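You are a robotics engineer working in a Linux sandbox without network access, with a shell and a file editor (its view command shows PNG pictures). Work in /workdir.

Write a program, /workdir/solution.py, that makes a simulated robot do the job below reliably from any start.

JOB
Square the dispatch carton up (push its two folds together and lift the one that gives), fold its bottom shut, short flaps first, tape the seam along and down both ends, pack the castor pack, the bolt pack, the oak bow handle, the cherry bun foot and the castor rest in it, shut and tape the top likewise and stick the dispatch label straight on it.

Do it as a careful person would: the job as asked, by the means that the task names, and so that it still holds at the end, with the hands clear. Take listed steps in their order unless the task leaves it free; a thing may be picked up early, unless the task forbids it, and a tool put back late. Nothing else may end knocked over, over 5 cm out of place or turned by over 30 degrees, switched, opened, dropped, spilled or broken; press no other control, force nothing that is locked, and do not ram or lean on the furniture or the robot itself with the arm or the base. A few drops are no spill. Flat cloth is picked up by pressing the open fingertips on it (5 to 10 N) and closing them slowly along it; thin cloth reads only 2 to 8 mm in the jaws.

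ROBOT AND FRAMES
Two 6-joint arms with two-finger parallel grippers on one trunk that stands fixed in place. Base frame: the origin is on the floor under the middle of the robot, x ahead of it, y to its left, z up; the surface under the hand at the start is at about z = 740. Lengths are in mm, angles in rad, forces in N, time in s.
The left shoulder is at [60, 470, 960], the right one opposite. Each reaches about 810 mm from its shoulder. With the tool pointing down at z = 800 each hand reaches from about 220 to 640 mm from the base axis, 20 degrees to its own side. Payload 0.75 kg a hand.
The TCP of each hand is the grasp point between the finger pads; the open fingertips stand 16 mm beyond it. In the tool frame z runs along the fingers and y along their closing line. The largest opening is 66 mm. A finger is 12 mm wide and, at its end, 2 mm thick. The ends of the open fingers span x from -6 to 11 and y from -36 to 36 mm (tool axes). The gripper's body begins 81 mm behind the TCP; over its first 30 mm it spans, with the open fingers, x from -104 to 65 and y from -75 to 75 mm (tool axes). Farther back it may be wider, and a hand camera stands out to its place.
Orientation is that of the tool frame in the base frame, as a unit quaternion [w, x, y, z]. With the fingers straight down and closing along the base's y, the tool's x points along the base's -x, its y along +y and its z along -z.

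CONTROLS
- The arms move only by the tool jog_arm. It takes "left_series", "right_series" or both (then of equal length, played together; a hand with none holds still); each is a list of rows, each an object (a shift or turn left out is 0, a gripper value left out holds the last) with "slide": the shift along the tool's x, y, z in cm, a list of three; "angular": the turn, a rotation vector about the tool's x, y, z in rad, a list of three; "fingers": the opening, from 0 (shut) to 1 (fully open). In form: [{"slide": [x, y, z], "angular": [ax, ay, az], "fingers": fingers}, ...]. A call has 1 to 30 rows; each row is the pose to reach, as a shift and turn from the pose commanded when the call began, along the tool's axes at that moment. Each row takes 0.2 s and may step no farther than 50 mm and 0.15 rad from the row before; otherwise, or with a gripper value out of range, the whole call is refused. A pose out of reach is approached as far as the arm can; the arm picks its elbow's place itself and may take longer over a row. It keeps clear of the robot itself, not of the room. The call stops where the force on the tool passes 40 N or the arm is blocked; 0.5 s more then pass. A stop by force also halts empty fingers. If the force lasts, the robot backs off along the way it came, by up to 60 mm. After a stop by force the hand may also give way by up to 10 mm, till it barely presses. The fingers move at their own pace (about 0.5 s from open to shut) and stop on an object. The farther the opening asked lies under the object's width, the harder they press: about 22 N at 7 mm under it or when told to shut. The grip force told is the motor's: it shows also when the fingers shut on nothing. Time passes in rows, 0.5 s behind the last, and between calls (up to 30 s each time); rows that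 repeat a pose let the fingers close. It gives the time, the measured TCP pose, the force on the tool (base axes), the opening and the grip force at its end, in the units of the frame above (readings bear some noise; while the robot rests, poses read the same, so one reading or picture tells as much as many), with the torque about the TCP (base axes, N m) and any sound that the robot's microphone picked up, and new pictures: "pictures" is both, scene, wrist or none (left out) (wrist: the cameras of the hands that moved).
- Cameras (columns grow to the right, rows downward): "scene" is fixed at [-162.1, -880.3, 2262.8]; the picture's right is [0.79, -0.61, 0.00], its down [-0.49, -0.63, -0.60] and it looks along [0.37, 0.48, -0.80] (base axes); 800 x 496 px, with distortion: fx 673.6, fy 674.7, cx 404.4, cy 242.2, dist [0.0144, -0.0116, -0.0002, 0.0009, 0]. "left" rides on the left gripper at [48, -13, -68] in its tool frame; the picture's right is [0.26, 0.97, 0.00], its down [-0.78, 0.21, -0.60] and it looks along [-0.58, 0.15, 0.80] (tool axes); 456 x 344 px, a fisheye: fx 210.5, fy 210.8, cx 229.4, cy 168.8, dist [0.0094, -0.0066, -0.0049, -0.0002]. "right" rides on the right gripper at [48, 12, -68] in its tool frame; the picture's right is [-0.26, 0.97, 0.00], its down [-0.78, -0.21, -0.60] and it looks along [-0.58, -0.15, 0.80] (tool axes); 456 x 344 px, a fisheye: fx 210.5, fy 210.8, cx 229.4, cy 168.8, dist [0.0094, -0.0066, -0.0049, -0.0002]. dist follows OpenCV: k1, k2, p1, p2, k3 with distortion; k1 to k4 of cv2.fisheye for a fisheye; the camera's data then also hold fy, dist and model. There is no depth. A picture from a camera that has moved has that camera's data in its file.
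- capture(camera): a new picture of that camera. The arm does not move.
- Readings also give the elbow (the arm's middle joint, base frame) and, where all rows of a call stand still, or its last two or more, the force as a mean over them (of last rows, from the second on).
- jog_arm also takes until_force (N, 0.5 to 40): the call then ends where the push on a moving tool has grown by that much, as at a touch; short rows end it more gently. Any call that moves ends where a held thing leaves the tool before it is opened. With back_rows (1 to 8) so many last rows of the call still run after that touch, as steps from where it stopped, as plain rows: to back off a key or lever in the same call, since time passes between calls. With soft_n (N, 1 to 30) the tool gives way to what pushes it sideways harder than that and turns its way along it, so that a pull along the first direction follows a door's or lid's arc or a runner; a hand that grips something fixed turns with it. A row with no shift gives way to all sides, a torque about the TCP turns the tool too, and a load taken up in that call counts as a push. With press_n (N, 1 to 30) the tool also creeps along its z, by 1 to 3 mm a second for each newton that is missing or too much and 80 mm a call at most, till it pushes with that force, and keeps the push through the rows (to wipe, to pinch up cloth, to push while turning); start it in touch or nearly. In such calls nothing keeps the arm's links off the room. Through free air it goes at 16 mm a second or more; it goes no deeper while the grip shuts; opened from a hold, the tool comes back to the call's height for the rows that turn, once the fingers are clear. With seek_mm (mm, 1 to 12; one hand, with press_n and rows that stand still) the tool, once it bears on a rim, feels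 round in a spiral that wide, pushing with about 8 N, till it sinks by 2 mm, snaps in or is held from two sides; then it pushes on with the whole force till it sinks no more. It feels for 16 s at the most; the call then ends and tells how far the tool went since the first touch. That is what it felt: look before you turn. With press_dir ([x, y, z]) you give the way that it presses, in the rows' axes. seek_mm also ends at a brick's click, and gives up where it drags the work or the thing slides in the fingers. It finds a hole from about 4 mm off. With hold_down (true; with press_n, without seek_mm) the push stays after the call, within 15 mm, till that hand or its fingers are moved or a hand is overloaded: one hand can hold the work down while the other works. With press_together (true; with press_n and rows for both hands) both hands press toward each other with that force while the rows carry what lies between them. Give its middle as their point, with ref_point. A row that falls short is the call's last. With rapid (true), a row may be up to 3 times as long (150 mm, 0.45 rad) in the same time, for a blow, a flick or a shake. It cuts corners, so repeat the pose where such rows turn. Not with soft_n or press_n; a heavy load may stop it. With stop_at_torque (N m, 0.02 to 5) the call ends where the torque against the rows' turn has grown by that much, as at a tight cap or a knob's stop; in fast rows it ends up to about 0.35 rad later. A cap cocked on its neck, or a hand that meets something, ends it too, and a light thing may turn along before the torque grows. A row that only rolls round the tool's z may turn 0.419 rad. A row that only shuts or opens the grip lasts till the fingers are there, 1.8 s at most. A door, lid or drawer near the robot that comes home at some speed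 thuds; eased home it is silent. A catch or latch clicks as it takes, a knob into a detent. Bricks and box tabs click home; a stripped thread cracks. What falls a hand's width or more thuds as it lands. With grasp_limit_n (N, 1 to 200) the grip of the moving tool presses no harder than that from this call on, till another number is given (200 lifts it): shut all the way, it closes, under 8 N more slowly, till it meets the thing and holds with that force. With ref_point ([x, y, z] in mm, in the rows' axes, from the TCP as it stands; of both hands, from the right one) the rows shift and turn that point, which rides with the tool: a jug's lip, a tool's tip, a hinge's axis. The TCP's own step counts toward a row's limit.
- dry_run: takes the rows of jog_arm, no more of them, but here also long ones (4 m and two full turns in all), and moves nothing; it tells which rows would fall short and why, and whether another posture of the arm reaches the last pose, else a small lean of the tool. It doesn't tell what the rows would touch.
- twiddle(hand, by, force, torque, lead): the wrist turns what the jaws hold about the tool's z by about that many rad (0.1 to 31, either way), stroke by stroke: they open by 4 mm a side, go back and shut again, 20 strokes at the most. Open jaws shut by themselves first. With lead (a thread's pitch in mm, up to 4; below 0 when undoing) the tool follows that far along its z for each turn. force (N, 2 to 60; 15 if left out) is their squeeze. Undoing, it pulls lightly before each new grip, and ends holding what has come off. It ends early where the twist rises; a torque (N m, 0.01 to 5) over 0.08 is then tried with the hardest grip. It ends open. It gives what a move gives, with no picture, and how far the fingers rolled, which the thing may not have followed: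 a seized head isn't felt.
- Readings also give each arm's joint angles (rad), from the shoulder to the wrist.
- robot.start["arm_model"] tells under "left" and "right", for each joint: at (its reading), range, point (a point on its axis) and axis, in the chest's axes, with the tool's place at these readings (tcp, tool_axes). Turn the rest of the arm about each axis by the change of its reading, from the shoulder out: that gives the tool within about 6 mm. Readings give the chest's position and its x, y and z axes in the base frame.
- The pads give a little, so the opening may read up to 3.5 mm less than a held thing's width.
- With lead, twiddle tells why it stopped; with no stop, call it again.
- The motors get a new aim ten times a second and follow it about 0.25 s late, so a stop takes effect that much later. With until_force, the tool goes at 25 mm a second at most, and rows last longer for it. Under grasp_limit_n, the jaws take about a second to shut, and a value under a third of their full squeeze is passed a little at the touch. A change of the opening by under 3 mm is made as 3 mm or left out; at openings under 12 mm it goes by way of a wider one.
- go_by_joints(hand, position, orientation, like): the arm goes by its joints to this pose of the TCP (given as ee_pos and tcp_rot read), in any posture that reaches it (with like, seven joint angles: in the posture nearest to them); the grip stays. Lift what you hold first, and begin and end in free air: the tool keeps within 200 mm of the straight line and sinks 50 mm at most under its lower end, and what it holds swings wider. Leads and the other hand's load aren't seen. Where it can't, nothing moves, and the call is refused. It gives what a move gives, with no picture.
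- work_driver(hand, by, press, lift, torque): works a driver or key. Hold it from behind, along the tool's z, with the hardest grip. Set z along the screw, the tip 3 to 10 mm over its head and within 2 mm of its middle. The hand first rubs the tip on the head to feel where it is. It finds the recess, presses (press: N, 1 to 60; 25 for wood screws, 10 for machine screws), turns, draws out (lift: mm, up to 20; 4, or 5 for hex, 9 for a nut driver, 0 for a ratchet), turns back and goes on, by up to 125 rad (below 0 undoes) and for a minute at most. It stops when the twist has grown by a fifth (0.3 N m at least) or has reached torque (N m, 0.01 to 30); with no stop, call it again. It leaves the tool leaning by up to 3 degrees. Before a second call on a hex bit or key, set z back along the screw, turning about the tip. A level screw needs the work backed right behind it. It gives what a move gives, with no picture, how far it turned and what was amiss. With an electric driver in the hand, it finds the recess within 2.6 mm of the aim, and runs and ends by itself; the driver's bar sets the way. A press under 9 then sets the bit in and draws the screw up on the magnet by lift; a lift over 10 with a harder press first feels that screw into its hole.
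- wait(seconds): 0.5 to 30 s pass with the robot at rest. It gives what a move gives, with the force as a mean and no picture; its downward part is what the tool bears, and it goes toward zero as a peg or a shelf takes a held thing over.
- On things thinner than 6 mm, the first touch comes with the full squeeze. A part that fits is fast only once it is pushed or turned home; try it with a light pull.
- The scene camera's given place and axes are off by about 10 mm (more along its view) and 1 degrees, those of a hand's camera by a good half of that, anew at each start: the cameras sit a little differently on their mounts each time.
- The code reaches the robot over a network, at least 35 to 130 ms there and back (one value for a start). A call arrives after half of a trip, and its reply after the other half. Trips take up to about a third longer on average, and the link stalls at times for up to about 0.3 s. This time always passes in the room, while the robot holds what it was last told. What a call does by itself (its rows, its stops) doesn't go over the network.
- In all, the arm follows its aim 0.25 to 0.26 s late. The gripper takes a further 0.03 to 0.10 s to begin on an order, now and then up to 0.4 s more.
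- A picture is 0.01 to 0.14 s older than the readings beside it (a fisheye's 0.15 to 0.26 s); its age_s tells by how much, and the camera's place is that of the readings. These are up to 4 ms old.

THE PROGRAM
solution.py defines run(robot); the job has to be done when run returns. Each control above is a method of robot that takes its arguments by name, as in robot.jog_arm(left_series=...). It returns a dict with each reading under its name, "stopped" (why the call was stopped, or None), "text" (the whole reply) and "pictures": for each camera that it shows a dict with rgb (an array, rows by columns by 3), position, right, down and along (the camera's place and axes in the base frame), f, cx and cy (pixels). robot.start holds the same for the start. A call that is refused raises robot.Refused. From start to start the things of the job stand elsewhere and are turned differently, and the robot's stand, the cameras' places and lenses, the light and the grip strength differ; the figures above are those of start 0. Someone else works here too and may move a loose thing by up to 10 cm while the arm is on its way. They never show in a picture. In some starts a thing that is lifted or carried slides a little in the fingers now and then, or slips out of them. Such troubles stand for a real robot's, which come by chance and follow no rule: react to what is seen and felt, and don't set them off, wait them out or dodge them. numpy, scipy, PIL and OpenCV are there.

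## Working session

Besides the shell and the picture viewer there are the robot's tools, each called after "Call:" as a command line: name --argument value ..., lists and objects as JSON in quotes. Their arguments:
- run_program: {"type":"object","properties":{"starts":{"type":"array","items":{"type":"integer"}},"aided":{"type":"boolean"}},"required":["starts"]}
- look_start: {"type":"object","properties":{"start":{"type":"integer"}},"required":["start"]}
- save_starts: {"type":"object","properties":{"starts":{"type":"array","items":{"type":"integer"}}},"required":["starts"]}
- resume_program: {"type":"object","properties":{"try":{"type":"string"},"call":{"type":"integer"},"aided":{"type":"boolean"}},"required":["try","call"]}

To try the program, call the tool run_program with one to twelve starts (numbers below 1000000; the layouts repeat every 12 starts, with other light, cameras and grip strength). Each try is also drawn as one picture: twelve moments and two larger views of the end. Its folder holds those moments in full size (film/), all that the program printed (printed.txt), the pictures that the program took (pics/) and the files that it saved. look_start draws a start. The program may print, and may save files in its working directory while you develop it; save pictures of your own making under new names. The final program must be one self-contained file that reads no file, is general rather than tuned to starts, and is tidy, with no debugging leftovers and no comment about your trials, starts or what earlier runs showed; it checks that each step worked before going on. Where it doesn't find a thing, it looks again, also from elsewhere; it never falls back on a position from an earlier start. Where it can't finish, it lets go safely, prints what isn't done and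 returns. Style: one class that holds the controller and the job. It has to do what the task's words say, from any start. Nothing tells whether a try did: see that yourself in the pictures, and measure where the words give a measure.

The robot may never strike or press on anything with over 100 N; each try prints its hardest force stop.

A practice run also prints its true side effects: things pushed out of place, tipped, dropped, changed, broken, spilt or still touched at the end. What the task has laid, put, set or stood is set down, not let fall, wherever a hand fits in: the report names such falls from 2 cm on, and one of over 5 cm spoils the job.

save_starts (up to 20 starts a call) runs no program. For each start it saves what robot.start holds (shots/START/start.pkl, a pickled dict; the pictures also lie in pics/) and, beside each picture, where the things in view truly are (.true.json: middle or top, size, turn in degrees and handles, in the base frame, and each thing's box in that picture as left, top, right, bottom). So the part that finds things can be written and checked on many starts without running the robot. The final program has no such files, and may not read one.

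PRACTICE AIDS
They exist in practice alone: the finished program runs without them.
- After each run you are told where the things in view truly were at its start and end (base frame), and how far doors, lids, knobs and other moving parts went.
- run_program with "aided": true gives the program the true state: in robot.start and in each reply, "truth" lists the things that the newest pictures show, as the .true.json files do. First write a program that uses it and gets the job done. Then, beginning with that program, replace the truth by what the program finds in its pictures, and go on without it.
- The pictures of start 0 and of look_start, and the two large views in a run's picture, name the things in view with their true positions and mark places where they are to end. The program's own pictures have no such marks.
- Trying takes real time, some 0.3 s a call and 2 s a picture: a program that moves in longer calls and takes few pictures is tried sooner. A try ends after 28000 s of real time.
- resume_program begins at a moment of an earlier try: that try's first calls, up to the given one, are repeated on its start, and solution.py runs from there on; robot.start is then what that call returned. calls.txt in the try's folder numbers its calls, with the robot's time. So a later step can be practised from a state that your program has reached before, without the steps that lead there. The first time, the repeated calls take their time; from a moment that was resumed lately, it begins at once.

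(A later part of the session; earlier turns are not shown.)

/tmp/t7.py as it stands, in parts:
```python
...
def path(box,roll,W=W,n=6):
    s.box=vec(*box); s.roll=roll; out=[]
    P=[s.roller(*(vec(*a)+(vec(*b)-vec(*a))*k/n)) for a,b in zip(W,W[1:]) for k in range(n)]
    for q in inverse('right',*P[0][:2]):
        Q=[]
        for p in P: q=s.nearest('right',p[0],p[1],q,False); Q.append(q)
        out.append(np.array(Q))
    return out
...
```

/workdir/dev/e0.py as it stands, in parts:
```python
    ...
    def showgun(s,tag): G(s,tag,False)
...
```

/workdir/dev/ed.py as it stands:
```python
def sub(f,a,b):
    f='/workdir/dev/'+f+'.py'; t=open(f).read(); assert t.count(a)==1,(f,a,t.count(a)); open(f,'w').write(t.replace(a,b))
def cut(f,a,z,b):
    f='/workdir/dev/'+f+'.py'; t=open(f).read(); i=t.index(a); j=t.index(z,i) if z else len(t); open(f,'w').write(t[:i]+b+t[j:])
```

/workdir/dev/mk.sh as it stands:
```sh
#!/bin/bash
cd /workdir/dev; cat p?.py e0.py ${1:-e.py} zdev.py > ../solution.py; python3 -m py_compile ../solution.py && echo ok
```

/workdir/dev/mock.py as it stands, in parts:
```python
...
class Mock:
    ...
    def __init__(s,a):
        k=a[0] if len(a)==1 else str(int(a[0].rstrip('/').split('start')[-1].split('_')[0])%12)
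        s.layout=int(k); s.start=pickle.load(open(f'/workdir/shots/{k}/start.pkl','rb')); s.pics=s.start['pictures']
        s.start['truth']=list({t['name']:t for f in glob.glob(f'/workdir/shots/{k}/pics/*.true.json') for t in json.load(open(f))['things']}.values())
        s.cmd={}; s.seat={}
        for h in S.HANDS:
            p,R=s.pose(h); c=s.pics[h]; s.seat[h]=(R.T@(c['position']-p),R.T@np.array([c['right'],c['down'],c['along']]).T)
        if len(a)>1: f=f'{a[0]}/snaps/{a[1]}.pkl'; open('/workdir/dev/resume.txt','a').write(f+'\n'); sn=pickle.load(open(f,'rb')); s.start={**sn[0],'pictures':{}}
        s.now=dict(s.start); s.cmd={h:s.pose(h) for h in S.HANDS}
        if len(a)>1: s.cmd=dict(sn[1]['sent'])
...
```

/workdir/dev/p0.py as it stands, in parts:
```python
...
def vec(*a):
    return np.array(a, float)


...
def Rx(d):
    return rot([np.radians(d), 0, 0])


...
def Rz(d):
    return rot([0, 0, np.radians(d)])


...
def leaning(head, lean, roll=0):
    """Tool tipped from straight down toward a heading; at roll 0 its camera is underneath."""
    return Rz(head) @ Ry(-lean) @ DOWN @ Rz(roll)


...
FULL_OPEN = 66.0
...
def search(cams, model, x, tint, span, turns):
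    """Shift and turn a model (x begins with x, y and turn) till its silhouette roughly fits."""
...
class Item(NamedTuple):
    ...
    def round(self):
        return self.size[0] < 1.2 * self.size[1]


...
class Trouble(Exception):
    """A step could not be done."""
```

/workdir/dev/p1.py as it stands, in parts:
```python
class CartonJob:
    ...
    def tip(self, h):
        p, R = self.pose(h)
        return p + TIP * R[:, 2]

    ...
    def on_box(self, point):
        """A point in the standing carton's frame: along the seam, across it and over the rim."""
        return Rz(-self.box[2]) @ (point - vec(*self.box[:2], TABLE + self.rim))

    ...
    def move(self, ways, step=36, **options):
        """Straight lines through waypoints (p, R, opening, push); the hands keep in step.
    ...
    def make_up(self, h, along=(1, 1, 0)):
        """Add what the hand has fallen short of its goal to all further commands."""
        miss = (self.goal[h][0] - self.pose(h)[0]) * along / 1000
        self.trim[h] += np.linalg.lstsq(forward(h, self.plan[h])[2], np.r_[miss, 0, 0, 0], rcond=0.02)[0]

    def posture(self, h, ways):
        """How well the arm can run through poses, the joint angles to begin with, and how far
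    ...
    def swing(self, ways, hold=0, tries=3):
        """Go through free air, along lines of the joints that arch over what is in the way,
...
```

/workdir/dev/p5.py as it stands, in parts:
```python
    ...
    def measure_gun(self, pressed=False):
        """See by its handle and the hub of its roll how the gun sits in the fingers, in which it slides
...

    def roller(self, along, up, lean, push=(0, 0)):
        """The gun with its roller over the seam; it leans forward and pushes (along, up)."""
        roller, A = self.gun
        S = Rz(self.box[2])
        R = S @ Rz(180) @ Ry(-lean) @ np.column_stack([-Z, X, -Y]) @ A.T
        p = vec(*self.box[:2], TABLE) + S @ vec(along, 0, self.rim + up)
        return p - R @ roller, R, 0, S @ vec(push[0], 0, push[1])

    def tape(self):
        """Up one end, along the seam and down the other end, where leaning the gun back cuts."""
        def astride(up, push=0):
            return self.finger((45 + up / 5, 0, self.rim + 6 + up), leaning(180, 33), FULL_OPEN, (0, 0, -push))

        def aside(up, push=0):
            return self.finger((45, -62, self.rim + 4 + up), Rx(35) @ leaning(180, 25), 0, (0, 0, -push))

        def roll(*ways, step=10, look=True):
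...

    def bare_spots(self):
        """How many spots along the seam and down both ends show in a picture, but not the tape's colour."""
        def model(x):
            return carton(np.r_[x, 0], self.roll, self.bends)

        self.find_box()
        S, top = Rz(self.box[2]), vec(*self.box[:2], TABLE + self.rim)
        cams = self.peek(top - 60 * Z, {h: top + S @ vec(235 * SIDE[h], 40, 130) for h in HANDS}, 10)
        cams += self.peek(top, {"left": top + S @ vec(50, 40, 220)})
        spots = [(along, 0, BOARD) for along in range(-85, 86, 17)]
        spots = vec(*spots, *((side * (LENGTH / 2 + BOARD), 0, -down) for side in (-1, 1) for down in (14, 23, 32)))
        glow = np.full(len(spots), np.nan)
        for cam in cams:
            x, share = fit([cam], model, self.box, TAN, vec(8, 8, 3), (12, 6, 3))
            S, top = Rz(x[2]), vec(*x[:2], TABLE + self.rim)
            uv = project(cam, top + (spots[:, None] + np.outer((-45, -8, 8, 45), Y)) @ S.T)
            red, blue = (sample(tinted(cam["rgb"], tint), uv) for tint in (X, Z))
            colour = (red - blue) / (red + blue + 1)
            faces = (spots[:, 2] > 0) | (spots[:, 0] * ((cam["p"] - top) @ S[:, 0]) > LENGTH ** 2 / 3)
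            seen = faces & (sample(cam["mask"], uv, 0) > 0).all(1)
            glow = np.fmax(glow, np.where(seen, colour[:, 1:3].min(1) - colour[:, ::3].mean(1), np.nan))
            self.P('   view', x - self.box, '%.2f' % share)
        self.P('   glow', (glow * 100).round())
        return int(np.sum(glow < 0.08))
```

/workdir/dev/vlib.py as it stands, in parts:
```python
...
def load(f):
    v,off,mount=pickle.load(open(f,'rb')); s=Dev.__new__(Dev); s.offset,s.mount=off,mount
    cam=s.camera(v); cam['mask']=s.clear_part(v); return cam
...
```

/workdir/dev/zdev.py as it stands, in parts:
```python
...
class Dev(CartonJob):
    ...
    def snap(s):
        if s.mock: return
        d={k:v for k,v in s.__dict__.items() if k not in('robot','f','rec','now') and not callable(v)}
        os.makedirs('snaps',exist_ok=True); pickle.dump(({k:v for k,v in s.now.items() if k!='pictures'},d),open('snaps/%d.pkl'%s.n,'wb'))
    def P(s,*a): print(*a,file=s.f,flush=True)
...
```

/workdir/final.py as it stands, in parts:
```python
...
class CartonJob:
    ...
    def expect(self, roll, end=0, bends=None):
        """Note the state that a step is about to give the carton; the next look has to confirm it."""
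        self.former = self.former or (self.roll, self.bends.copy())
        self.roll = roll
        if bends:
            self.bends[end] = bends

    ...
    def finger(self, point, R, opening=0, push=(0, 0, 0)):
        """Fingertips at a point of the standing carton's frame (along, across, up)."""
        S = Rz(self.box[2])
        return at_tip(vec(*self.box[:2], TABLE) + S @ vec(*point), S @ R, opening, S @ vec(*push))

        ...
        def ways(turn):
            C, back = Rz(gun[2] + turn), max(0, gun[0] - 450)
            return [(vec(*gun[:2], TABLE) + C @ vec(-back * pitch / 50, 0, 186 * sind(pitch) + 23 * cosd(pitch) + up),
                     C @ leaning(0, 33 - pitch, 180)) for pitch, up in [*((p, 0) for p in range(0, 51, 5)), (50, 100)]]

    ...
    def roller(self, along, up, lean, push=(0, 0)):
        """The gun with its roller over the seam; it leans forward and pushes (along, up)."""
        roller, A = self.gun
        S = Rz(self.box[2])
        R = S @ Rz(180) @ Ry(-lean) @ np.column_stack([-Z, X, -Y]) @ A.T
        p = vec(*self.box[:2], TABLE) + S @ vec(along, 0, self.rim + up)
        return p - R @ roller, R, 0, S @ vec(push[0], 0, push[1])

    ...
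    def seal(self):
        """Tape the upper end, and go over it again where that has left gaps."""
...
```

```bash
cd /workdir && sed -n 76,90p runs/092_start54/log.txt | cut -c1-150; sed -n 128,138p runs/092_start54/log.txt | cut -c1-150; sed -n 50,70p runs/092_start54/log.txt | cut -c1-150; python3 - <<'E'
import pickle,cv2,numpy as np
ims=[pickle.load(open(f'/workdir/runs/092_start{s}/views/{n}_r.pkl','rb'))[0]['rgb'] for s,n in ((50,120),(50,123),(54,120),(51,120))]
im=np.vstack([np.hstack(ims[:2]),np.hstack(ims[2:])]); cv2.imwrite('/tmp/a.png',cv2.resize(im[...,::-1],None,fx=1.3,fy=1.3))
E
```

```text
   near [0.1 0.7 0.2] 0.990909090909091
   in hand [-0.6 11.4 51.1  1.2] 0.95 [-310.   113.6  -71.2]
169 measured g54 tw-1.2 true [-317.  117.  -68.] model [-310.  114.  -71.] F [-0.1  0.5 -6.2]
   fit 171 [417.1 -89.5 136.3  -0.5] q0.99 err [-6.4  3.   1.3]
   astride 4
   in hand [-0.2 12.  51.1  0.3] 0.85 [-182.3    0.1   -3.3]
176 measured g52 tw-0.7 true [-175.    5.   -1.] model [-182.    0.   -3.] F [ 4.9  4.  -5.3]
177 (-160, -56, -35) g52 tw-1.1 true [-153.    2.  -55.] model [-160.   -1.  -58.] F [-5.7 -3.7 -4.4]
178 (-135, -52, -35, (8, 1)) g53 tw8.5 true [-135.   -0.  -65.] model [-122.   -7.  -46.] F [-7.9 -3.9 -4.4]
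  >> 179 heard: rip
   in hand [ 6.2  3.5 62.7 12.1] 0.75 [-145.9   21.7  -18.2]
180 measured g54 tw10.1 true [-134.    0.  -13.] model [-113.   21.    2.] F [-5.1 -1.5 -5.4]
  >> 181 heard: rip
181 (-134, 12, -15, (3, 3)) g54 tw-0.8 true [-107.  -26.   26.] model [-114.   -7.   20.] F [-2.5 -3.3 -3.2]
   in hand [ 5.4 10.8 56.   0.6] 0.91 [-113.4  -18.    18.9]
   astride 4
   in hand [-1.5 12.7 51.6  0.4] 0.87 [-182.6    1.2   -1.5]
236 measured g53 tw-1.0 true [-174.    9.    0.] model [-183.    1.   -2.] F [ 3.9  3.7 -5.5]
237 (-160, -56, -35) g52 tw-0.6 true [-153.    5.  -58.] model [-160.   -0.  -59.] F [-4.3 -3.5 -4.9]
238 (-135, -52, -35, (8, 1)) g53 tw8.9 true [-137.    3.  -68.] model [-122.   -5.  -47.] F [-8.9 -3.2 -5. ]
  >> 239 heard: rip, rip
   in hand [-0.1 12.4 51.5 11. ] 0.93 [-145.7   -8.1  -17.5]
240 measured g54 tw9.5 true [-137.    1.  -16.] model [-117.   -8.    1.] F [-4.7  0.9 -6.2]
241 (-134, 12, -15, (3, 3)) g50 tw-0.5 true [-107.   -6.   18.] model [-115.   -6.   19.] F [-2.7 -3.9 -3.1]
   in hand [ 3.4 12.2 52.3  0.3] 0.96 [-112.4   -0.8   13.7]
243 measured g51 tw-0.1 true [-107.   -3.   14.] model [-113.   -1.   14.] F [-2.5 -4.  -2.7]
  >> 130 heard: rip, rip
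   in hand [ 3.9  9.6 60.   4.5] 0.78 [98.4 -2.1 12.1]
131 measured g60 tw2.6 true [109.  -0.  12.] model [110.  -2.   7.] F [-2.3  2.5  2.9]
132 (135, 4, 62, (1, -4)) g61 tw-0.4 true [147.   7.  -4.] model [141.   2.  -4.] F [-3.5  2.8 -5.2]
   in hand [ 3.3 12.2 59.4  0.3] 0.88 [140.8   1.7 -13.7]
134 measured g62 tw-0.6 true [146.   9. -14.] model [140.   2. -13.] F [ 0.5 -0.8 -3.5]
  >> 135 heard: rip
135 (135, -50, 62, (-9, -2)) g66 tw-10.9 true [139.  18. -73.] model [108.  -2. -48.] F [ 3.7 -0.  -2.2]
136 (135, -52, 52, (-7, -1)) g66 tw-10.8 true [140.  17. -72.] model [105.  -3. -52.] F [ 4.9 -3.8 -4.6]
137 (135, -52, 48, (-7, -1)) g66 tw-10.6 true [143.  15. -68.] model [107.  -4. -50.] F [ 4.7 -3.8 -5.1]
138 (135, -52, 44, (-7, -1)) g66 tw-10.6 true [146.  14. -66.] model [109.  -4. -49.] F [ 4.5 -3.4 -4. ]
139 (135, -52, 40, (-7, -1)) g66 tw-10.8 true [150.  17. -62.] model [111.  -5. -48.] F [ 5.3 -4.  -3.5]
140 (135, -52, 36, (-7, -1)) g66 tw-10.4 true [152.  15. -60.] model [114.  -5. -48.] F [ 5.6 -2.3 -3.3]
  >> 141 heard: snap
141 (135, -52, 44, (-10, -1)) g66 tw-10.5 true [142.  12. -58.] model [105.  -7. -41.] F [ 3.   3.1 -2.3]
142 (170, 20, 30) g59 tw-5.5 true [188.  -2.  12.] model [167.  -1.  19.] F [ 0.5  0.2 -7. ]
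   in hand [ 5.4 14.5 42.1 -1.1] 0.90 [-373.3   68.7   10.5]
146 measured g41 tw-2.4 true [-376.   68.    5.] model [-373.   69.   10.] F [-0.3  0.  -3.4]
   fit 154 [418.5 -88.2 135.8  -0.6] q0.86 err [-5.   4.3  0.8] [-0.9 -0.7  0.5] [ 2.   1.4 -0.2]
   view [-1.2 -3.3  1.5] 0.67
   view [4.3 1.1 0.9] 0.90
```

View /tmp/a.png

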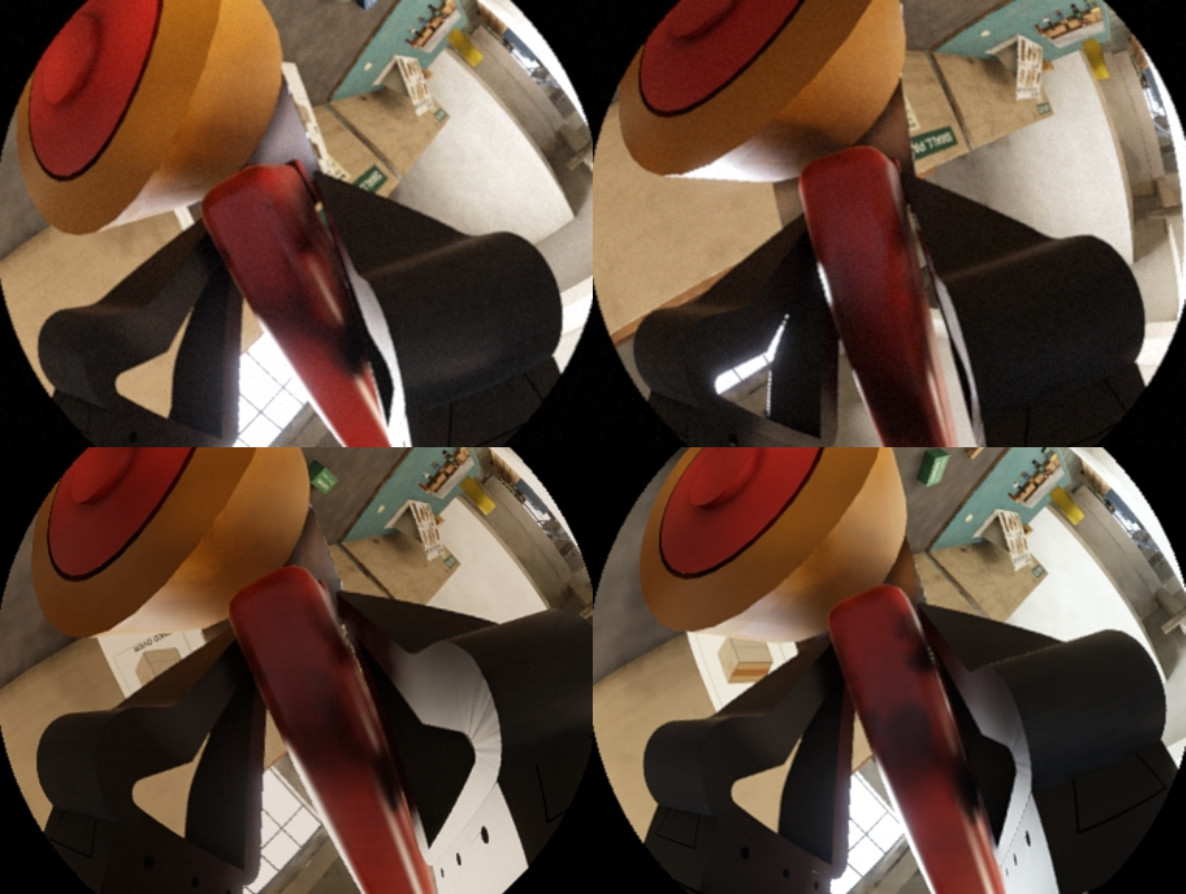

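```bash
cd /workdir && cat > dev/e_x.py <<'E'
def exp(s):
    def roll(*ways,step=10,across=0):
        W=[s.roller(*w) for w in ways]; W=[(w[0]+across*Rz(s.box[2])@Y,*w[1:]) for w in W]
        s.move({'right':W},step=step); s.showgun(ways[-1])
    for lean in (-35,-40,-45,-50): s.P(lean,[round(s.posture('right',[s.roller(-135,up,lean)])[2],2) for up in(-60,-10)])
    for lean,push,across in ((-44,8,0),(-35,8,-10),(-35,12,0)):
        n=len(s.heard); s.P('try',lean,push,across)
        roll((-160,-56,lean),step=20,across=across)
        roll((-135,-54,lean),(-135,-52,lean,(push,1)),across=across)
        roll((-135,-45,lean,(push,3)),(-135,-25,lean+5,(push-1,3)),across=across)
        if 'rip' in s.heard[n:] and not s.mock: break
        roll((-160,-25,lean),across=across)
E
sh dev/mk.sh e_x.py && python3 dev/mock.py runs/092_start50 116 2>&1 | tail -3; head -6 /tmp/mock/log.txt
```

```text
ok
real 0 s, sim 246 s
resumed 116 0.0
-35 [0.25, 0.25]
-40 [0.25, 0.25]
-45 [0.25, 0.25]
-50 [0.25, 0.25]
try -44 8 0
```

```bash
cd /workdir && sed -i 's/((-44,8,0),(-35,8,-10),(-35,12,0))/((-35,8,-10),(-44,8,0),(-35,12,0))/' dev/e_x.py && sh dev/mk.sh e_x.py
```

```text
ok
```

Call:
resume_program --try "092_start50" --call 116 --aided true

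```text
start 50: the program ran to its end; ended at 233 s after 3 calls; force stops 0; side effects: spares carton back bottom is still touched; spares carton front bottom is still touched; spares gun is still touched; picture: runs/093_start50/film.png
truly, at the start (base frame, mm): dispatch carton middle [503.0, 18.0, 742.0], turned -106.0 degrees; castor pack middle [547.0, 270.0, 757.0], turned 10.0 degrees; dispatch carton inside top [460.0, 31.0, 828.0], turned -106.0 degrees; bolt pack middle [555.0, 386.0, 755.0], turned 56.0 degrees; oak bow handle middle [428.0, 295.0, 755.0], turned -97.0 degrees; cherry bun foot middle [360.0, 216.0, 759.0], turned -51.0 degrees; castor rest middle [354.0, 338.0, 749.0], turned 138.0 degrees; dispatch label middle [678.0, -512.0, 815.0], turned -82.0 degrees; dispatch carton back bottom flap middle [365.0, -118.0, 752.0], turned to 0.0 degrees (shut 90.0, open 0.0); dispatch carton left bottom flap middle [426.0, 77.0, 749.0], turned to 0.0 degrees (shut 90.0, open 0.0); dispatch carton front bottom flap middle [413.0, 45.0, 742.0], turned to 0.0 degrees (shut 90.0, open 0.0); dispatch carton back wall middle [455.0, -145.0, 752.0], turned to 178.0 degrees (shut 90.0, open 0.0); dispatch carton left wall middle [513.0, 52.0, 749.0], turned to 2.0 degrees (shut 90.0, open 0.0); dispatch carton back top flap middle [545.0, -171.0, 752.0], turned to 0.0 degrees (shut 90.0, open 0.0); dispatch carton left top flap middle [599.0, 26.0, 749.0], turned to 0.0 degrees (shut 90.0, open 0.0); dispatch carton front top flap middle [593.0, -8.0, 742.0], turned to 0.0 degrees (shut 90.0, open 0.0)
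truly, at the end (base frame, mm): dispatch carton middle [354.0, -149.0, 876.0], turned -45.0 degrees; castor pack middle [547.0, 270.0, 757.0], turned 10.0 degrees; dispatch carton inside top [415.0, -87.0, 921.0], turned -45.0 degrees; bolt pack middle [555.0, 386.0, 755.0], turned 56.0 degrees; oak bow handle middle [428.0, 295.0, 755.0], turned -97.0 degrees; cherry bun foot middle [360.0, 216.0, 759.0], turned -51.0 degrees; castor rest middle [354.0, 338.0, 749.0], turned 138.0 degrees; dispatch label middle [678.0, -512.0, 815.0], turned -82.0 degrees; dispatch carton left bottom flap middle [360.0, -33.0, 923.0], turned to 90.1 degrees (shut 90.0, open 0.0); red tape gun middle [600.0, -239.0, 1002.0], turned 157.0 degrees; dispatch carton front bottom flap middle [385.0, -118.0, 927.0], turned to 90.3 degrees (shut 90.0, open 0.0); dispatch carton back bottom flap middle [448.0, -58.0, 927.0], turned to 90.3 degrees (shut 90.0, open 0.0); dispatch carton left wall middle [330.0, -2.0, 876.0], turned to 88.9 degrees (shut 90.0, open 0.0); dispatch carton back wall middle [478.0, -27.0, 876.0], turned to 91.1 degrees (shut 90.0, open 0.0); dispatch carton right bottom flap middle [473.0, -143.0, 923.0], turned to 90.1 degrees (shut 90.0, open 0.0); dispatch carton left top flap middle [330.0, -2.0, 786.0], turned to -0.0 degrees (shut 90.0, open 0.0)
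truly, parts that move: dispatch carton back bottom flap turns from 90 (shut) to 0 (open) degrees: 0 at the start, -1.4 to 90.3 on the way, 90.3 at the end; dispatch carton left bottom flap turns from 90 (shut) to 0 (open) degrees: 0 at the start, 0 to 147.4 on the way, 90.1 at the end; dispatch carton front bottom flap turns from 90 (shut) to 0 (open) degrees: 0 at the start, -1.5 to 90.3 on the way, 90.3 at the end; dispatch carton back wall turns from 90 (shut) to 0 (open) degrees: 178 at the start, 45 to 178 on the way, 91.1 at the end; dispatch carton left wall turns from 90 (shut) to 0 (open) degrees: 2 at the start, 2 to 135 on the way, 88.9 at the end; dispatch carton back top flap turns from 90 (shut) to 0 (open) degrees: 0 at the start, -0.6 to 4.7 on the way, 2.2 at the end; dispatch carton left top flap turns from 90 (shut) to 0 (open) degrees: 0 at the start, 0 to 0 on the way, -0 at the end; dispatch carton front top flap turns from 90 (shut) to 0 (open) degrees: 0 at the start, 0 to 7.1 on the way, 2.7 at the end
```

```bash
cd /workdir && cut -c1-150 runs/093_start50/log.txt
```

```text
resumed 116 0.6
-35 [0.25, 0.25]
-40 [0.25, 0.25]
-45 [0.25, 0.25]
-50 [0.25, 0.25]
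try -35 8 -10
117 (-160, -56, -35) g55 tw-1.5 true [-148.   -6.  -52.] model [-158.  -11.  -58.] F [-3.9 -4.8 -4.4]
118 (-135, -52, -35, (8, 1)) g58 tw10.2 true [-135.   -2.  -67.] model [-119.  -16.  -48.] F [-7.2 -2.1 -5.1]
  >> 119 heard: rip
119 (-135, -25, -30, (7, 3)) g60 tw11.5 true [-136.   -1.  -36.] model [-114.  -18.  -16.] F [-7.2 -3.3 -4.3]
real 10 s, sim 233 s
```

```bash
cd /workdir && cat > /tmp/tp2.py <<'E'
import re,glob,sys,numpy as np
rows=[]
for f in sorted(sum([glob.glob(f'/workdir/runs/{r}_start*/log.txt') for r in sys.argv[1:]],[])):
    L=open(f).read().split('\n')
    for i,l in enumerate(L):
        if '(-160, -56, -35)' in l:
            j=next((k for k in range(i,len(L)) if 'glow' in L[k]),None)
            if j is None: continue
            T=[(k,[float(x) for x in re.search(r'true \[(.*?)\]',k).group(1).split()],float(re.search(r'tw(\S+)',k).group(1))) for k in L[i:j] if ' true [' in k]
            try:
                a=[t for t in T if '(-160, -56' in t[0]][0]; b=[t for t in T if '(8, 1)' in t[0]][0]; c=T[T.index(b)+1]; d=[t for t in T if '(-134, 12' in t[0]][0]
                top=[t for t in T if 'measured' in t[0] and -80<t[1][0]<125 and t[1][2]<20]; e=[t for t in T if '(135, -50, 62' in t[0]][0]; pre=T[T.index(e)-1]
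            except Exception: continue
            gl=re.findall(r'-?\d+|nan',L[j])
            r=[a[1][1],b[1][1],c[1][1],d[1][1],*[t[1][1] for t in top][:3],pre[1][1],e[1][1],e[1][2],e[2]]
            if len(r)==11: rows.append(r)
            if min(float(g) for g in gl[11:])<18 or abs(e[1][1])>9: print(f.split('/')[-2][-2:],*['%4.0f'%x for x in r],'|',*gl[11:])
rows=np.array(rows); np.set_printoptions(precision=1,suppress=True,linewidth=200)
print('before press walltop corner top1 top2 top3 pre last z tw',len(rows)); print(rows.mean(0)); print(rows.std(0)); print(rows.min(0)); print(rows.max(0))
E
python3 /tmp/tp2.py 085 088 092
```

```text
24    4    0    0    1    5    6   10   13   22  -73  -10 | 31 29 30 34 33 34
24    2    1   -2  -11    1    1    3    3   23  -75  -10 | -3 12 23 33 33 31
24    2   -1    0   -3   -0    0    1   -2   12  -70   -8 | 26 25 21 35 32 34
26    3    4   -2   -2    4   -1    0   12   14  -59   -3 | 27 30 28 36 35 35
31    0   -2   -3   -1    3    2    0   -1   11  -73   -8 | 28 30 27 33 33 33
35    4    7    5    5    7    3    4    7   18  -65   -7 | 35 32 33 34 35 35
35    5    6   -3   -4    1    0    2    5   16  -66   -6 | 30 29 26 33 33 31
40   10    6    1   -7    1    3    5    7   17  -63   -6 | 22 20 22 36 35 36
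40    7    8    0  -10    2    0    3    4   12  -64   -6 | 29 28 28 36 34 34
45    2    1    1   -8    0   -1    2    6   20  -67   -7 | 30 29 28 34 33 32
47    2   -2   -5  -10   -3   -3    1    2   12  -57   -4 | 30 23 21 33 33 32
48    3    2   -0   -6    3    2    3    8   16  -71   -9 | 30 26 28 33 32 35
48    3    3   -2   -7    2   -0    1   -0   14  -73   -9 | 27 28 26 39 36 35
50    3    9    6  -34   -4   -1    3   13   22  -71   -9 | -2 -1 1 35 33 34
50    6    5    8  -24   -0   -3   -1    7    9  -70   -8 | -1 1 0 35 34 34
50    5   11   10  -32    0   -3    3    6   21  -73   -9 | -2 -2 -5 34 34 34
50  -10  -13  -15  -29    1   -3    3    5   24  -76  -10 | 27 27 27 33 31 31
52    3    2   -3   -0    7    2    5    4    5  -59   -4 | 19 21 17 37 36 36
54    3    6    4  -32   -2    1   -0    9   18  -73  -11 | -0 -0 -2 35 19 1
54    2   -0    0  -26   -0   -1    2    5   20  -70  -10 | 35 33 32 34 20 3
54    1   -3   -7  -13    4   -0    4    0   11  -72  -10 | 24 26 23 33 33 31
56    2    1   -1   -5    1    0    1    3   13  -65   -5 | 29 27 32 34 31 32
57    1   -1   -3   -3    2   -1    2    6   11  -67   -7 | 34 34 32 33 35 34
57    0   -2   -5   -6    3    3    5    6   16  -68   -8 | 30 30 31 35 32 33
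58   -1    0   -6   -9   -3   -2   -0    0   12  -58   -4 | 28 23 24 34 32 32
59    2    1   -2   -5    3    0    3    7   18  -67   -7 | 35 33 31 34 34 32
59    2    4    0   -4    1    2    2    4   15  -65   -6 | 28 26 29 33 32 32
before press walltop corner top1 top2 top3 pre last z tw 55
[  0.6  -0.2  -3.4  -9.2   0.6  -1.    0.6   3.2   9.  -64.9  -6.3]
[3.9 5.1 5.6 8.3 3.2 3.6 4.1 5.  8.  5.7 2.2]
[-10.  -13.  -15.  -34.   -9.  -12.  -11.  -12.   -7.  -76.  -10.9]
[ 10.  11.  10.   5.   7.   6.  10.  13.  24. -52.  -2.]
```

```bash
cd /workdir && cat > /tmp/tp3.py <<'E'
import re,glob,sys,pickle,numpy as np
rows=[]
for f in sorted(sum([glob.glob(f'/workdir/runs/{r}_start*/log.txt') for r in sys.argv[1:]],[])):
    L=open(f).read().split('\n'); rec=pickle.load(open(f.replace('log.txt','rec.pkl'),'rb'))
    for i,l in enumerate(L):
        if '(-160, -56, -35)' in l:
            n=int(l.split()[0]); x=[float(v) for v in re.search(r'\[(.*?)\]',[k for k in L[:i] if 'in hand' in k][-1]).group(1).split()]
            try:
                e=next(k for k in L[i:i+30] if '(135, -50, 62' in k); c=next(k for k in L[i:] if 'measured' in k)
            except StopIteration: continue
            tw=lambda k:float(re.search(r'tw(\S+)',k).group(1))
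            r=rec[n-1]; rows.append([int(f.split('/')[-2][-2:]),r['right_finger_force'],r['right_grip_width'],x[0],x[1],x[2],(tw(c)-tw(e))/2])
rows=np.array(rows); np.set_printoptions(precision=1,suppress=True,linewidth=200)
for r in rows[np.argsort(rows[:,-1])][::2]: print(r)
ok=(rows[:,4]>0); A=np.c_[np.ones(ok.sum()),rows[ok][:,[1,4]]]; c=np.linalg.lstsq(A,rows[ok,-1],rcond=None)[0]; print(c.round(2).tolist(),np.std(A@c-rows[ok,-1]),np.std(rows[ok,-1]))
E
python3 /tmp/tp3.py 085 088 092
```

```text
[58.  33.  21.8 -0.2  6.5 55.6  4.3]
[53.  32.5 21.8 -2.6  2.5 58.8  4.7]
[41.  32.8 21.6 15.7 -4.6 44.   4.7]
[56.  32.2 21.8 -0.2  6.5 57.   4.8]
[55.  32.8 21.8 -0.8  5.2 54.8  5. ]
[46.  32.9 21.8 -1.2  4.6 56.1  5.1]
[23.  31.6 21.8  8.5  5.6 52.   5.2]
[58.  33.2 21.8 -1.   7.3 54.7  5.3]
[47.  33.  21.8  0.4  9.5 54.7  5.4]
[46.  33.3 21.8 -1.2  5.9 56.3  5.5]
[49.  28.7 21.8 -0.3  4.2 56.4  5.7]
[55.  33.4 21.8 -1.4  4.6 54.6  5.9]
[ 44.   33.   21.8   3.  -12.7  63.1   6.3]
[40.  33.1 21.8 -2.6 11.8 52.4  6.5]
[43.  27.1 21.8  0.3  5.8 55.9  6.8]
[52.  32.7 22.   2.8  7.  54.3  6.9]
[43.  26.8 21.8 -1.   5.6 55.2  7.1]
[31.  26.3 21.9  1.7  6.9 43.6  7.3]
[59.  29.9 21.9 -1.6 10.3 55.1  7.6]
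[51.  26.1 21.8  0.1  6.2 52.5  7.8]
[54.  22.2 21.8 -1.5 12.7 51.6  8.4]
[31.  25.8 21.9 -0.2  6.  50.1  8.4]
[48.  21.8 21.9  1.2  9.2 52.9  8.5]
[50.  20.3 21.9 -2.1 15.3 52.5  9.1]
[48.  21.7 21.9  1.7  9.4 53.1  9.3]
[50.  20.6 21.9 -0.   9.6 56.8  9.6]
[54.  21.8 21.8 -0.2 12.  51.1  9.9]
[54.  21.8 21.8 -0.3 12.2 52.3 10.4]
[15.32, -0.32, 0.09] 0.7009032300888872 1.7971475646141661
```

```bash
cd /workdir && cat > /tmp/q.py <<'E'
import pickle,numpy as np,sys
for s,ns in ((50,(116,120,123,125,131,134)),(54,(116,120,123,131,134)),(58,range(110,140))):
    r=pickle.load(open(f'runs/092_start{s}/rec.pkl','rb'))
    for k in ns:
        for t in r[k-1].get('truth') or []:
            if 'gun' in t['name'] and 'right_ee_pos' not in r[k-1]: print(s,k,t['centre'],t['yaw'],t['tilt'],t.get('handles'),t.get('size'))
r=pickle.load(open(f'runs/092_start54/rec.pkl','rb'))
for k in range(117,142):
    for t in r[k-1].get('truth') or []:
        if 'gun' in t['name']: print(k,t['yaw'],t['tilt'],end=' | ')
E
python3 /tmp/q.py
```

```text
50 116 [636.0, -296.0, 1008.0] 140.0 89 [[670.0, -324.0, 1093.0]] [307.0, 125.0, 58.0]
50 120 [587.0, -238.0, 1031.0] 162.0 85 [[603.0, -239.0, 1125.0]] [307.0, 125.0, 58.0]
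50 123 [549.0, -203.0, 1078.0] 95.0 97 [[538.0, -210.0, 1172.0]] [307.0, 125.0, 58.0]
50 125 [459.0, -125.0, 1090.0] -45.0 90 [[428.0, -95.0, 1175.0]] [307.0, 125.0, 58.0]
50 131 [308.0, 16.0, 1086.0] -45.0 90 [[260.0, 63.0, 1153.0]] [307.0, 125.0, 58.0]
50 134 [237.0, 77.0, 1028.0] -46.0 90 [[175.0, 141.0, 1061.0]] [307.0, 125.0, 58.0]
54 116 [637.0, -307.0, 1008.0] 138.0 89 [[668.0, -333.0, 1094.0]] [307.0, 125.0, 58.0]
54 120 [591.0, -247.0, 1032.0] 152.0 87 [[604.0, -251.0, 1126.0]] [307.0, 125.0, 58.0]
54 123 [549.0, -214.0, 1083.0] 77.0 102 [[532.0, -224.0, 1176.0]] [307.0, 125.0, 58.0]
54 131 [315.0, 11.0, 1084.0] -43.0 90 [[264.0, 58.0, 1150.0]] [307.0, 125.0, 58.0]
54 134 [245.0, 75.0, 1028.0] -45.0 90 [[182.0, 139.0, 1059.0]] [307.0, 125.0, 58.0]
58 111 [436.0, -350.0, 972.0] -3.0 51 [[377.0, -364.0, 1045.0]] [307.0, 125.0, 58.0]
58 116 [627.0, -302.0, 1013.0] 131.0 92 [[654.0, -333.0, 1099.0]] [307.0, 125.0, 58.0]
58 120 [581.0, -248.0, 1036.0] 132.0 91 [[592.0, -261.0, 1129.0]] [307.0, 125.0, 58.0]
58 123 [538.0, -206.0, 1081.0] 129.0 91 [[532.0, -202.0, 1176.0]] [307.0, 125.0, 58.0]
58 125 [453.0, -126.0, 1091.0] -40.0 92 [[419.0, -95.0, 1173.0]] [307.0, 125.0, 58.0]
58 129 [388.0, -59.0, 1090.0] -44.0 91 [[351.0, -23.0, 1170.0]] [307.0, 125.0, 58.0]
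58 131 [307.0, 21.0, 1086.0] -44.0 91 [[259.0, 68.0, 1153.0]] [307.0, 125.0, 58.0]
58 134 [241.0, 87.0, 1027.0] -46.0 90 [[179.0, 151.0, 1059.0]] [307.0, 125.0, 58.0]
117 138.0 89 | 118 145.0 88 | 119 152.0 87 | 120 152.0 87 | 121 101.0 102 | 122 77.0 102 | 123 77.0 102 | 124 -39.0 92 | 125 -39.0 92 | 126 -40.0 91 | 127 -40.0 91 | 128 -44.0 90 | 129 -44.0 90 | 130 -43.0 90 | 131 -43.0 90 | 132 -45.0 90 | 133 -45.0 90 | 134 -45.0 90 | 135 -54.0 91 | 136 -55.0 90 | 137 -55.0 89 | 138 -55.0 89 | 139 -55.0 89 | 140 -56.0 88 | 141 -54.0 89 | 
```

```bash
cd /workdir && cat > /tmp/tp4.py <<'E'
import re,glob,sys,numpy as np
for f in sorted(sum([glob.glob(f'/workdir/runs/{r}_start*/log.txt') for r in sys.argv[1:]],[])):
    L=open(f).read().split('\n')
    for i,l in enumerate(L):
        if '(135, -50, 62' in l:
            o=[]; j=i
            while '(170, 20, 30)' not in L[j] and j<i+25:
                m=re.search(r'\(135, -5\d, (\d+), \((-\d+).*tw(\S+) true \[(.*?)\]',L[j])
                if m: v=[int(float(x)) for x in m.group(4).split()]; o.append(f"{m.group(1)}:{v[0]},{v[2]}")
                if m and j==i: o[-1]+=' y%d tw%s'%(v[1],m.group(3))
                j+=1
            g=next((k for k in L[i:] if 'glow' in k),'[]'); gl=re.findall(r'-?\d+|nan',g)
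            if len(o)>4 or min(map(float,gl[14:]),default=0)<25 or float(o[0].split('tw')[1])<-8: print(f.split('/')[-2][-2:],*o,'|',*gl[14:])
E
python3 /tmp/tp4.py 085 088 092
```

```text
24 62:138,-73 y22 tw-9.8 52:140,-73 48:142,-68 44:147,-66 40:149,-63 36:152,-59 44:143,-59 | 34 33 34
24 62:138,-75 y23 tw-10.1 52:137,-73 48:144,-71 44:146,-68 40:150,-65 36:151,-60 44:142,-60 | 33 33 31
24 62:138,-70 y12 tw-7.6 52:138,-72 48:140,-70 44:142,-66 40:145,-64 36:149,-62 44:140,-60 | 35 32 34
31 62:138,-73 y11 tw-8.4 52:137,-73 | 33 33 33
33 62:137,-69 y2 tw-8.1 52:138,-74 48:138,-68 44:141,-65 40:145,-63 36:148,-60 44:141,-59 | 30 32 30
33 62:138,-72 y5 tw-9.1 52:140,-75 48:143,-71 44:147,-69 40:148,-66 36:150,-62 44:142,-60 | 32 28 29
34 62:139,-71 y5 tw-8.9 52:139,-73 48:139,-70 | 37 36 36
39 62:135,-60 y-5 tw-4.4 52:137,-64 48:136,-62 44:136,-61 40:137,-60 | 33 34 33
48 62:138,-71 y16 tw-9.2 52:139,-73 48:141,-69 44:146,-66 40:149,-65 36:151,-60 44:143,-60 | 33 32 35
48 62:137,-73 y14 tw-8.7 52:137,-75 | 39 36 35
50 62:138,-71 y22 tw-9.0 52:139,-72 48:143,-69 44:146,-66 40:150,-63 36:152,-60 44:143,-58 | 35 33 34
50 62:138,-70 y9 tw-7.5 52:139,-70 48:138,-68 44:142,-63 40:143,-61 36:149,-59 44:139,-57 | 35 34 34
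50 62:141,-73 y21 tw-9.3 52:142,-73 48:143,-67 44:148,-66 40:150,-63 36:153,-59 44:145,-58 | 34 34 34
50 62:138,-76 y24 tw-10.2 52:138,-73 48:144,-71 44:148,-68 40:151,-65 36:153,-60 44:144,-60 | 33 31 31
53 62:134,-58 y-3 tw-1.9 52:136,-63 48:134,-60 44:137,-61 40:138,-60 | 36 36 36
54 62:139,-73 y18 tw-10.9 52:140,-72 48:143,-68 44:146,-66 40:150,-62 36:152,-60 44:142,-58 | 35 19 1
54 62:139,-70 y20 tw-9.7 52:139,-70 48:142,-66 44:146,-65 40:147,-61 36:151,-58 44:143,-58 | 34 20 3
54 62:136,-72 y11 tw-9.7 52:136,-73 48:138,-69 44:141,-66 40:143,-62 36:147,-60 44:139,-60 | 33 33 31
58 62:135,-52 y0 tw-2.0 52:137,-60 48:136,-59 44:135,-57 40:139,-57 | 34 34 34
```

```bash
cd /workdir && sed -n 118,135p runs/092_start51/log.txt | cut -c1-170; ls runs/092_start51/film | tr '\n' ' '; grep -n "^34[0-4]" runs/092_start51/calls.txt | cut -c1-200; cat > /tmp/q.py <<'E'
import pickle
r=pickle.load(open(f'runs/092_start51/rec.pkl','rb'))
for k in range(336,350):
    x=r[k-1]; print(k,x.get('t'),x.get('right_ee_pos'),x.get('right_grip_width'),[(t['centre'],t['yaw'],t['tilt'],t.get('handles')) for t in x.get('truth') or [] if 'gun' in t['name']])
E
python3 /tmp/q.py
```

```text
   fit 327 [414.5 -86.1 138.6  -0.7] q0.47 err [-0.5 -2.1 -0.4] [ 0.5 -0.   0.2] [-0.5 -0.4 -0.5]
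[327] fold_long_flaps t=646.9 C[472, -18, 792] y-41 t90 a=89.4 bat=51 ft=53 lbo=90 lt=88 rt=88 
   find tape gun [ 523.4 -382.8   -2.6] 0.9933333333333333
   near [ 1.1  1.1 -0.1] 0.9803921568627451
   near [ 0.7 -0.2 -0.4] 0.9384615384615385
   in hand [-0.4  5.7 52.7  1.7] 0.97 [-324.4  146.5   11.6]
337 measured g53 tw-0.8 true [-325.  159.   14.] model [-324.  146.   12.] F [-0.1  0.2 -6.3]
   fit 339 [414.9 -85.1 138.9  -1.2] q0.92 err [-0.1 -1.1 -0.1]
   astride 6
  >> 343 heard: thud | stopped in row 10 (right hand): the held thing left the tool; the commanded pose is now the measured one
  !! lay_tape a move ended early: stopped in row 10 (right hand): the held thing left the tool; the commanded pose is now the measured one
  MOVED 344 red tape gun [476.0, -360.0, 976.0] [598.0, -153.0, 818.0]
   fit 349 [416.8 -88.2 139.1  -1.2] q0.66 err [-0.2 -2.7  0.1] [ 0.4 -0.1  0.2] [-2.9  1.   0.1]
   fit 349 [415.8 -86.9 139.6  -1.2] q0.76 err [-1.2 -1.4  0.6] [ 1.4 -0.8 -0. ] [-2.7 -0.7  0.1]
   find tape gun [ 541.7 -184.3   -6.9] 0.24242424242424243
   find tape gun [ 537.3 -192.2   -4.2] 0.22857142857142856
   find tape gun [ 598.7 -237.    51.8] 0.20422535211267606
   find tape gun [ 696.9 -464.5  -43.1] 0.056338028169014086
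00_0s.png 01_26s.png 02_58s.png 03_92s.png 04_128s.png 05_173s.png 06_233s.png 07_293s.png 08_377s.png 09_479s.png 10_624s.png 11_756s.png 340:340 670.3 s jog_arm
341:341 671.1 s jog_arm
342:342 673.3 s jog_arm
343:343 676.4 s jog_arm
344:344 680.0 s jog_arm
336 667.1 [448.5, -375.7, 1001.9] 21.8 [([475.0, -360.0, 973.0], -3.0, 54, [[419.0, -374.0, 1048.0]])]
337 None None None [([475.0, -360.0, 973.0], -3.0, 54, [[419.0, -374.0, 1049.0]])]
338 668.2 [448.4, -375.7, 1002.8] 21.8 [([475.0, -360.0, 974.0], -3.0, 54, [[419.0, -374.0, 1049.0]])]
339 None None None [([475.0, -360.0, 974.0], -3.0, 54, [[419.0, -374.0, 1049.0]])]
340 670.3 [448.9, -375.7, 1003.6] 21.8 [([476.0, -360.0, 975.0], -3.0, 53, [[419.0, -374.0, 1050.0]])]
341 671.1 [448.9, -375.7, 1003.8] 21.8 [([476.0, -360.0, 975.0], -3.0, 53, [[419.0, -374.0, 1050.0]])]
342 673.3 [449.0, -375.8, 1004.2] 21.8 [([476.0, -360.0, 976.0], -3.0, 53, [[419.0, -374.0, 1051.0]])]
343 676.4 [512.1, -316.0, 1071.3] 0.0 []
344 680.0 [510.6, -315.9, 1109.7] 0.0 [([598.0, -153.0, 818.0], -46.0, 138, [[557.0, -89.0, 873.0]])]
345 680.8 [510.7, -315.9, 1109.8] 0.0 [([598.0, -153.0, 818.0], -46.0, 138, [[557.0, -89.0, 873.0]])]
346 681.6 [511.1, -315.6, 1110.2] 0.0 [([598.0, -153.0, 818.0], -46.0, 138, [[557.0, -89.0, 873.0]])]
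347 683.9 [367.2, -218.1, 972.9] 65.9 []
348 None None None []
349 None None None []
```

View /workdir/runs/092_start51/film/11_756s.png

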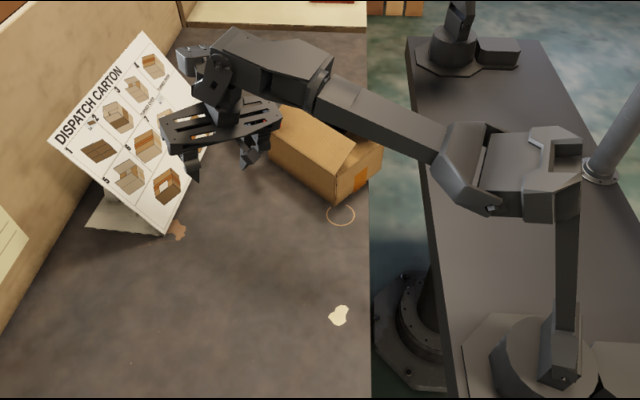

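```bash
cd /workdir && python3 - <<'E'
import sys; sys.path.insert(0,'/workdir/dev')
from ed import *
sub('p5','''    def roller(self, along, up, lean, push=(0, 0)):''','''    def roller(self, along, up, lean, push=(0, 0), across=0):''')
sub('p5','''S @ vec(along, 0, self.rim + up)
        return p - R''','''S @ vec(along, across, self.rim + up)
        return p - R''')
cut('p5','''    def tape(self):''','''    def bare_spots''','''    def roll(self, *ways, step=10, across=0):
        self.move({"right": [self.roller(*way, across=across) for way in ways]}, step=step)
        self.showgun(ways[-1])

    def roll_and_look(self, *ways, step=10):
        self.roll_gun(*ways, step=step)
        return self.measure_gun(pressed=True)

    def start_tape(self):
        """Roll up the first end, more to one side or the other till the tape is heard to unwind."""
        before = len(self.heard)
        for across in (-2, -12, 8, -20):
            self.roll_gun((-160, -56, -35), step=20, across=across)
            if "rip" in self.heard[before:]:
                break
            self.roll_gun((-135, -54, -35), (-135, -52, -35, (8, 1)), across=across)
            self.roll_gun((-135, -45, -35, (8, 3)), (-135, -6, -25, (7, 3)), across=across)
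            if "rip" in self.heard[before:]:
                return
            self.roll_gun((-150, -15, -30), across=across)
        raise Trouble("the tape did not take")

    def cut_tape(self):
        """Roll down the last end, where the push swivels the gun sideways, and lean it back onto
        its blade. Tells whether the tape was heard to snap."""
        self.roll_gun((135, -12, 62, (-9, -2)), (135, -50, 62, (-9, -2)), across=-8)
        before = len(self.heard)
        for lean, push in ((52, 9), (48, 9), (44, 9), (50, 11), (45, 11), (40, 9), (36, 9), (40, 11), (34, 11),
                           (44, 13), (52, 13), (40, 13)):
            if "snap" not in self.heard[before:]:
                self.roll_gun((135, -52, lean, (-push, -1)), across=-8)
        self.roll_gun((165, -50, 35), (170, 20, 30), step=20)
        return "snap" in self.heard[before:]

    def tape(self):
        """Up one end, along the seam and down the other end, while the left hand holds the flaps."""
        def astride(up, push=0):
            return self.finger((45 + up / 5, 0, self.rim + 6 + up), leaning(180, 33), FULL_OPEN, (0, 0, -push))

        def aside(up, push=0):
            return self.finger((45, -62, self.rim + 4 + up), Rx(35) @ leaning(180, 25), 0, (0, 0, -push))

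        def roll(*ways, step=10):
            self.roll_gun(*ways, step=step)
            return self.measure_gun(pressed=True)

        course = [self.roller(*way) for way in (
            (-185, -10, -35), (-135, -60, -35), (-120, 16, -5), (-60, 13, 20), (60, 13, 25), (140, -5, 62),
            (135, -48, 62), (170, 20, 30))]
        if abs(self.gun_grip[2] - 55) > 12 or self.posture("right", course)[2] < -0.03:
            raise Trouble("the tape gun sits badly in the hand")
        self.swing({"left": [astride(85), astride(0), aside(0)]})
        self.move({"left": [astride(50)]})
        self.make_up("left")
        self.move({"left": [astride(30, 2), astride(0, 9), astride(0, 14)]}, step=10)
        self.P('   astride %.0f' % self.on_box(self.tip("left"))[2])
        if not -10 < self.on_box(self.tip("left"))[2] < 20:
            raise Trouble("the flaps could not be held down")
        self.expect(self.roll, self.upper, (90, 90))
        self.swing({"right": course})
        self.measure_gun()
        self.start_tape()
        self.roll_gun((-134, 12, -15, (3, 3)))
        for up in (17, 22, 27, 32):
            if roll((-124, up, -5, (2, 0)))[2] > 8:
                break
        if roll((-114, 13, 5, (2, -8)), (-95, 13, 15, (2, -14)), (-65, 13, 20, (2, -14)))[0] < -110:
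            raise Trouble("the roller has caught on the carton's edge")
        self.move({"left": [astride(0), astride(20), aside(25), aside(5)]}, step=20)
        self.move({"left": [aside(0, 4), aside(0, 15)]}, step=10)
        roll((0, 13, 22, (2, -14)), (20, 13, 23, (2, -14)), step=15)
        roll((60, 13, 25, (2, -13)), (100, 13, 35, (2, -11)), step=15)
        self.roll_gun((114, 13, 48, (2, -7)), (126, 12, 56, (2, -5)), (135, 4, 62, (1, -4)))
        for lead in (0, 8, 16, 24, 32):
            if roll((136 + lead, -9, 62, (-1, -3)))[2] < -5:
                break
        cut = self.cut_tape()
        self.trim["left"] = np.zeros(6)
        self.move({"left": [aside(0), aside(30), aside(120)]}, step=25)
        if not cut:
            raise Trouble("the tape was not cut")

''')
sub('p5','''    def roll(self, *ways, step=10, across=0):''','''    def roll_gun(self, *ways, step=10, across=0):''')
sub('p5','''    def roll_and_look(self, *ways, step=10):
        self.roll_gun(*ways, step=step)
        return self.measure_gun(pressed=True)

''','')
sub('p5','''            if "rip" in self.heard[before:]:
                break
            self.roll_gun((-135, -54''','''            self.roll_gun((-135, -54''')
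E
grep -n "def bare_spots" dev/p5.py; cat > dev/e_x.py <<'E'
def exp(s):
    s.seal()
E
sh dev/mk.sh e_x.py && python3 dev/mock.py runs/092_start54 99 && python3 dev/mock.py runs/092_start50 99
```

```text
196:    def bare_spots(self):
ok
real 1 s, sim 289 s
real 1 s, sim 284 s
```

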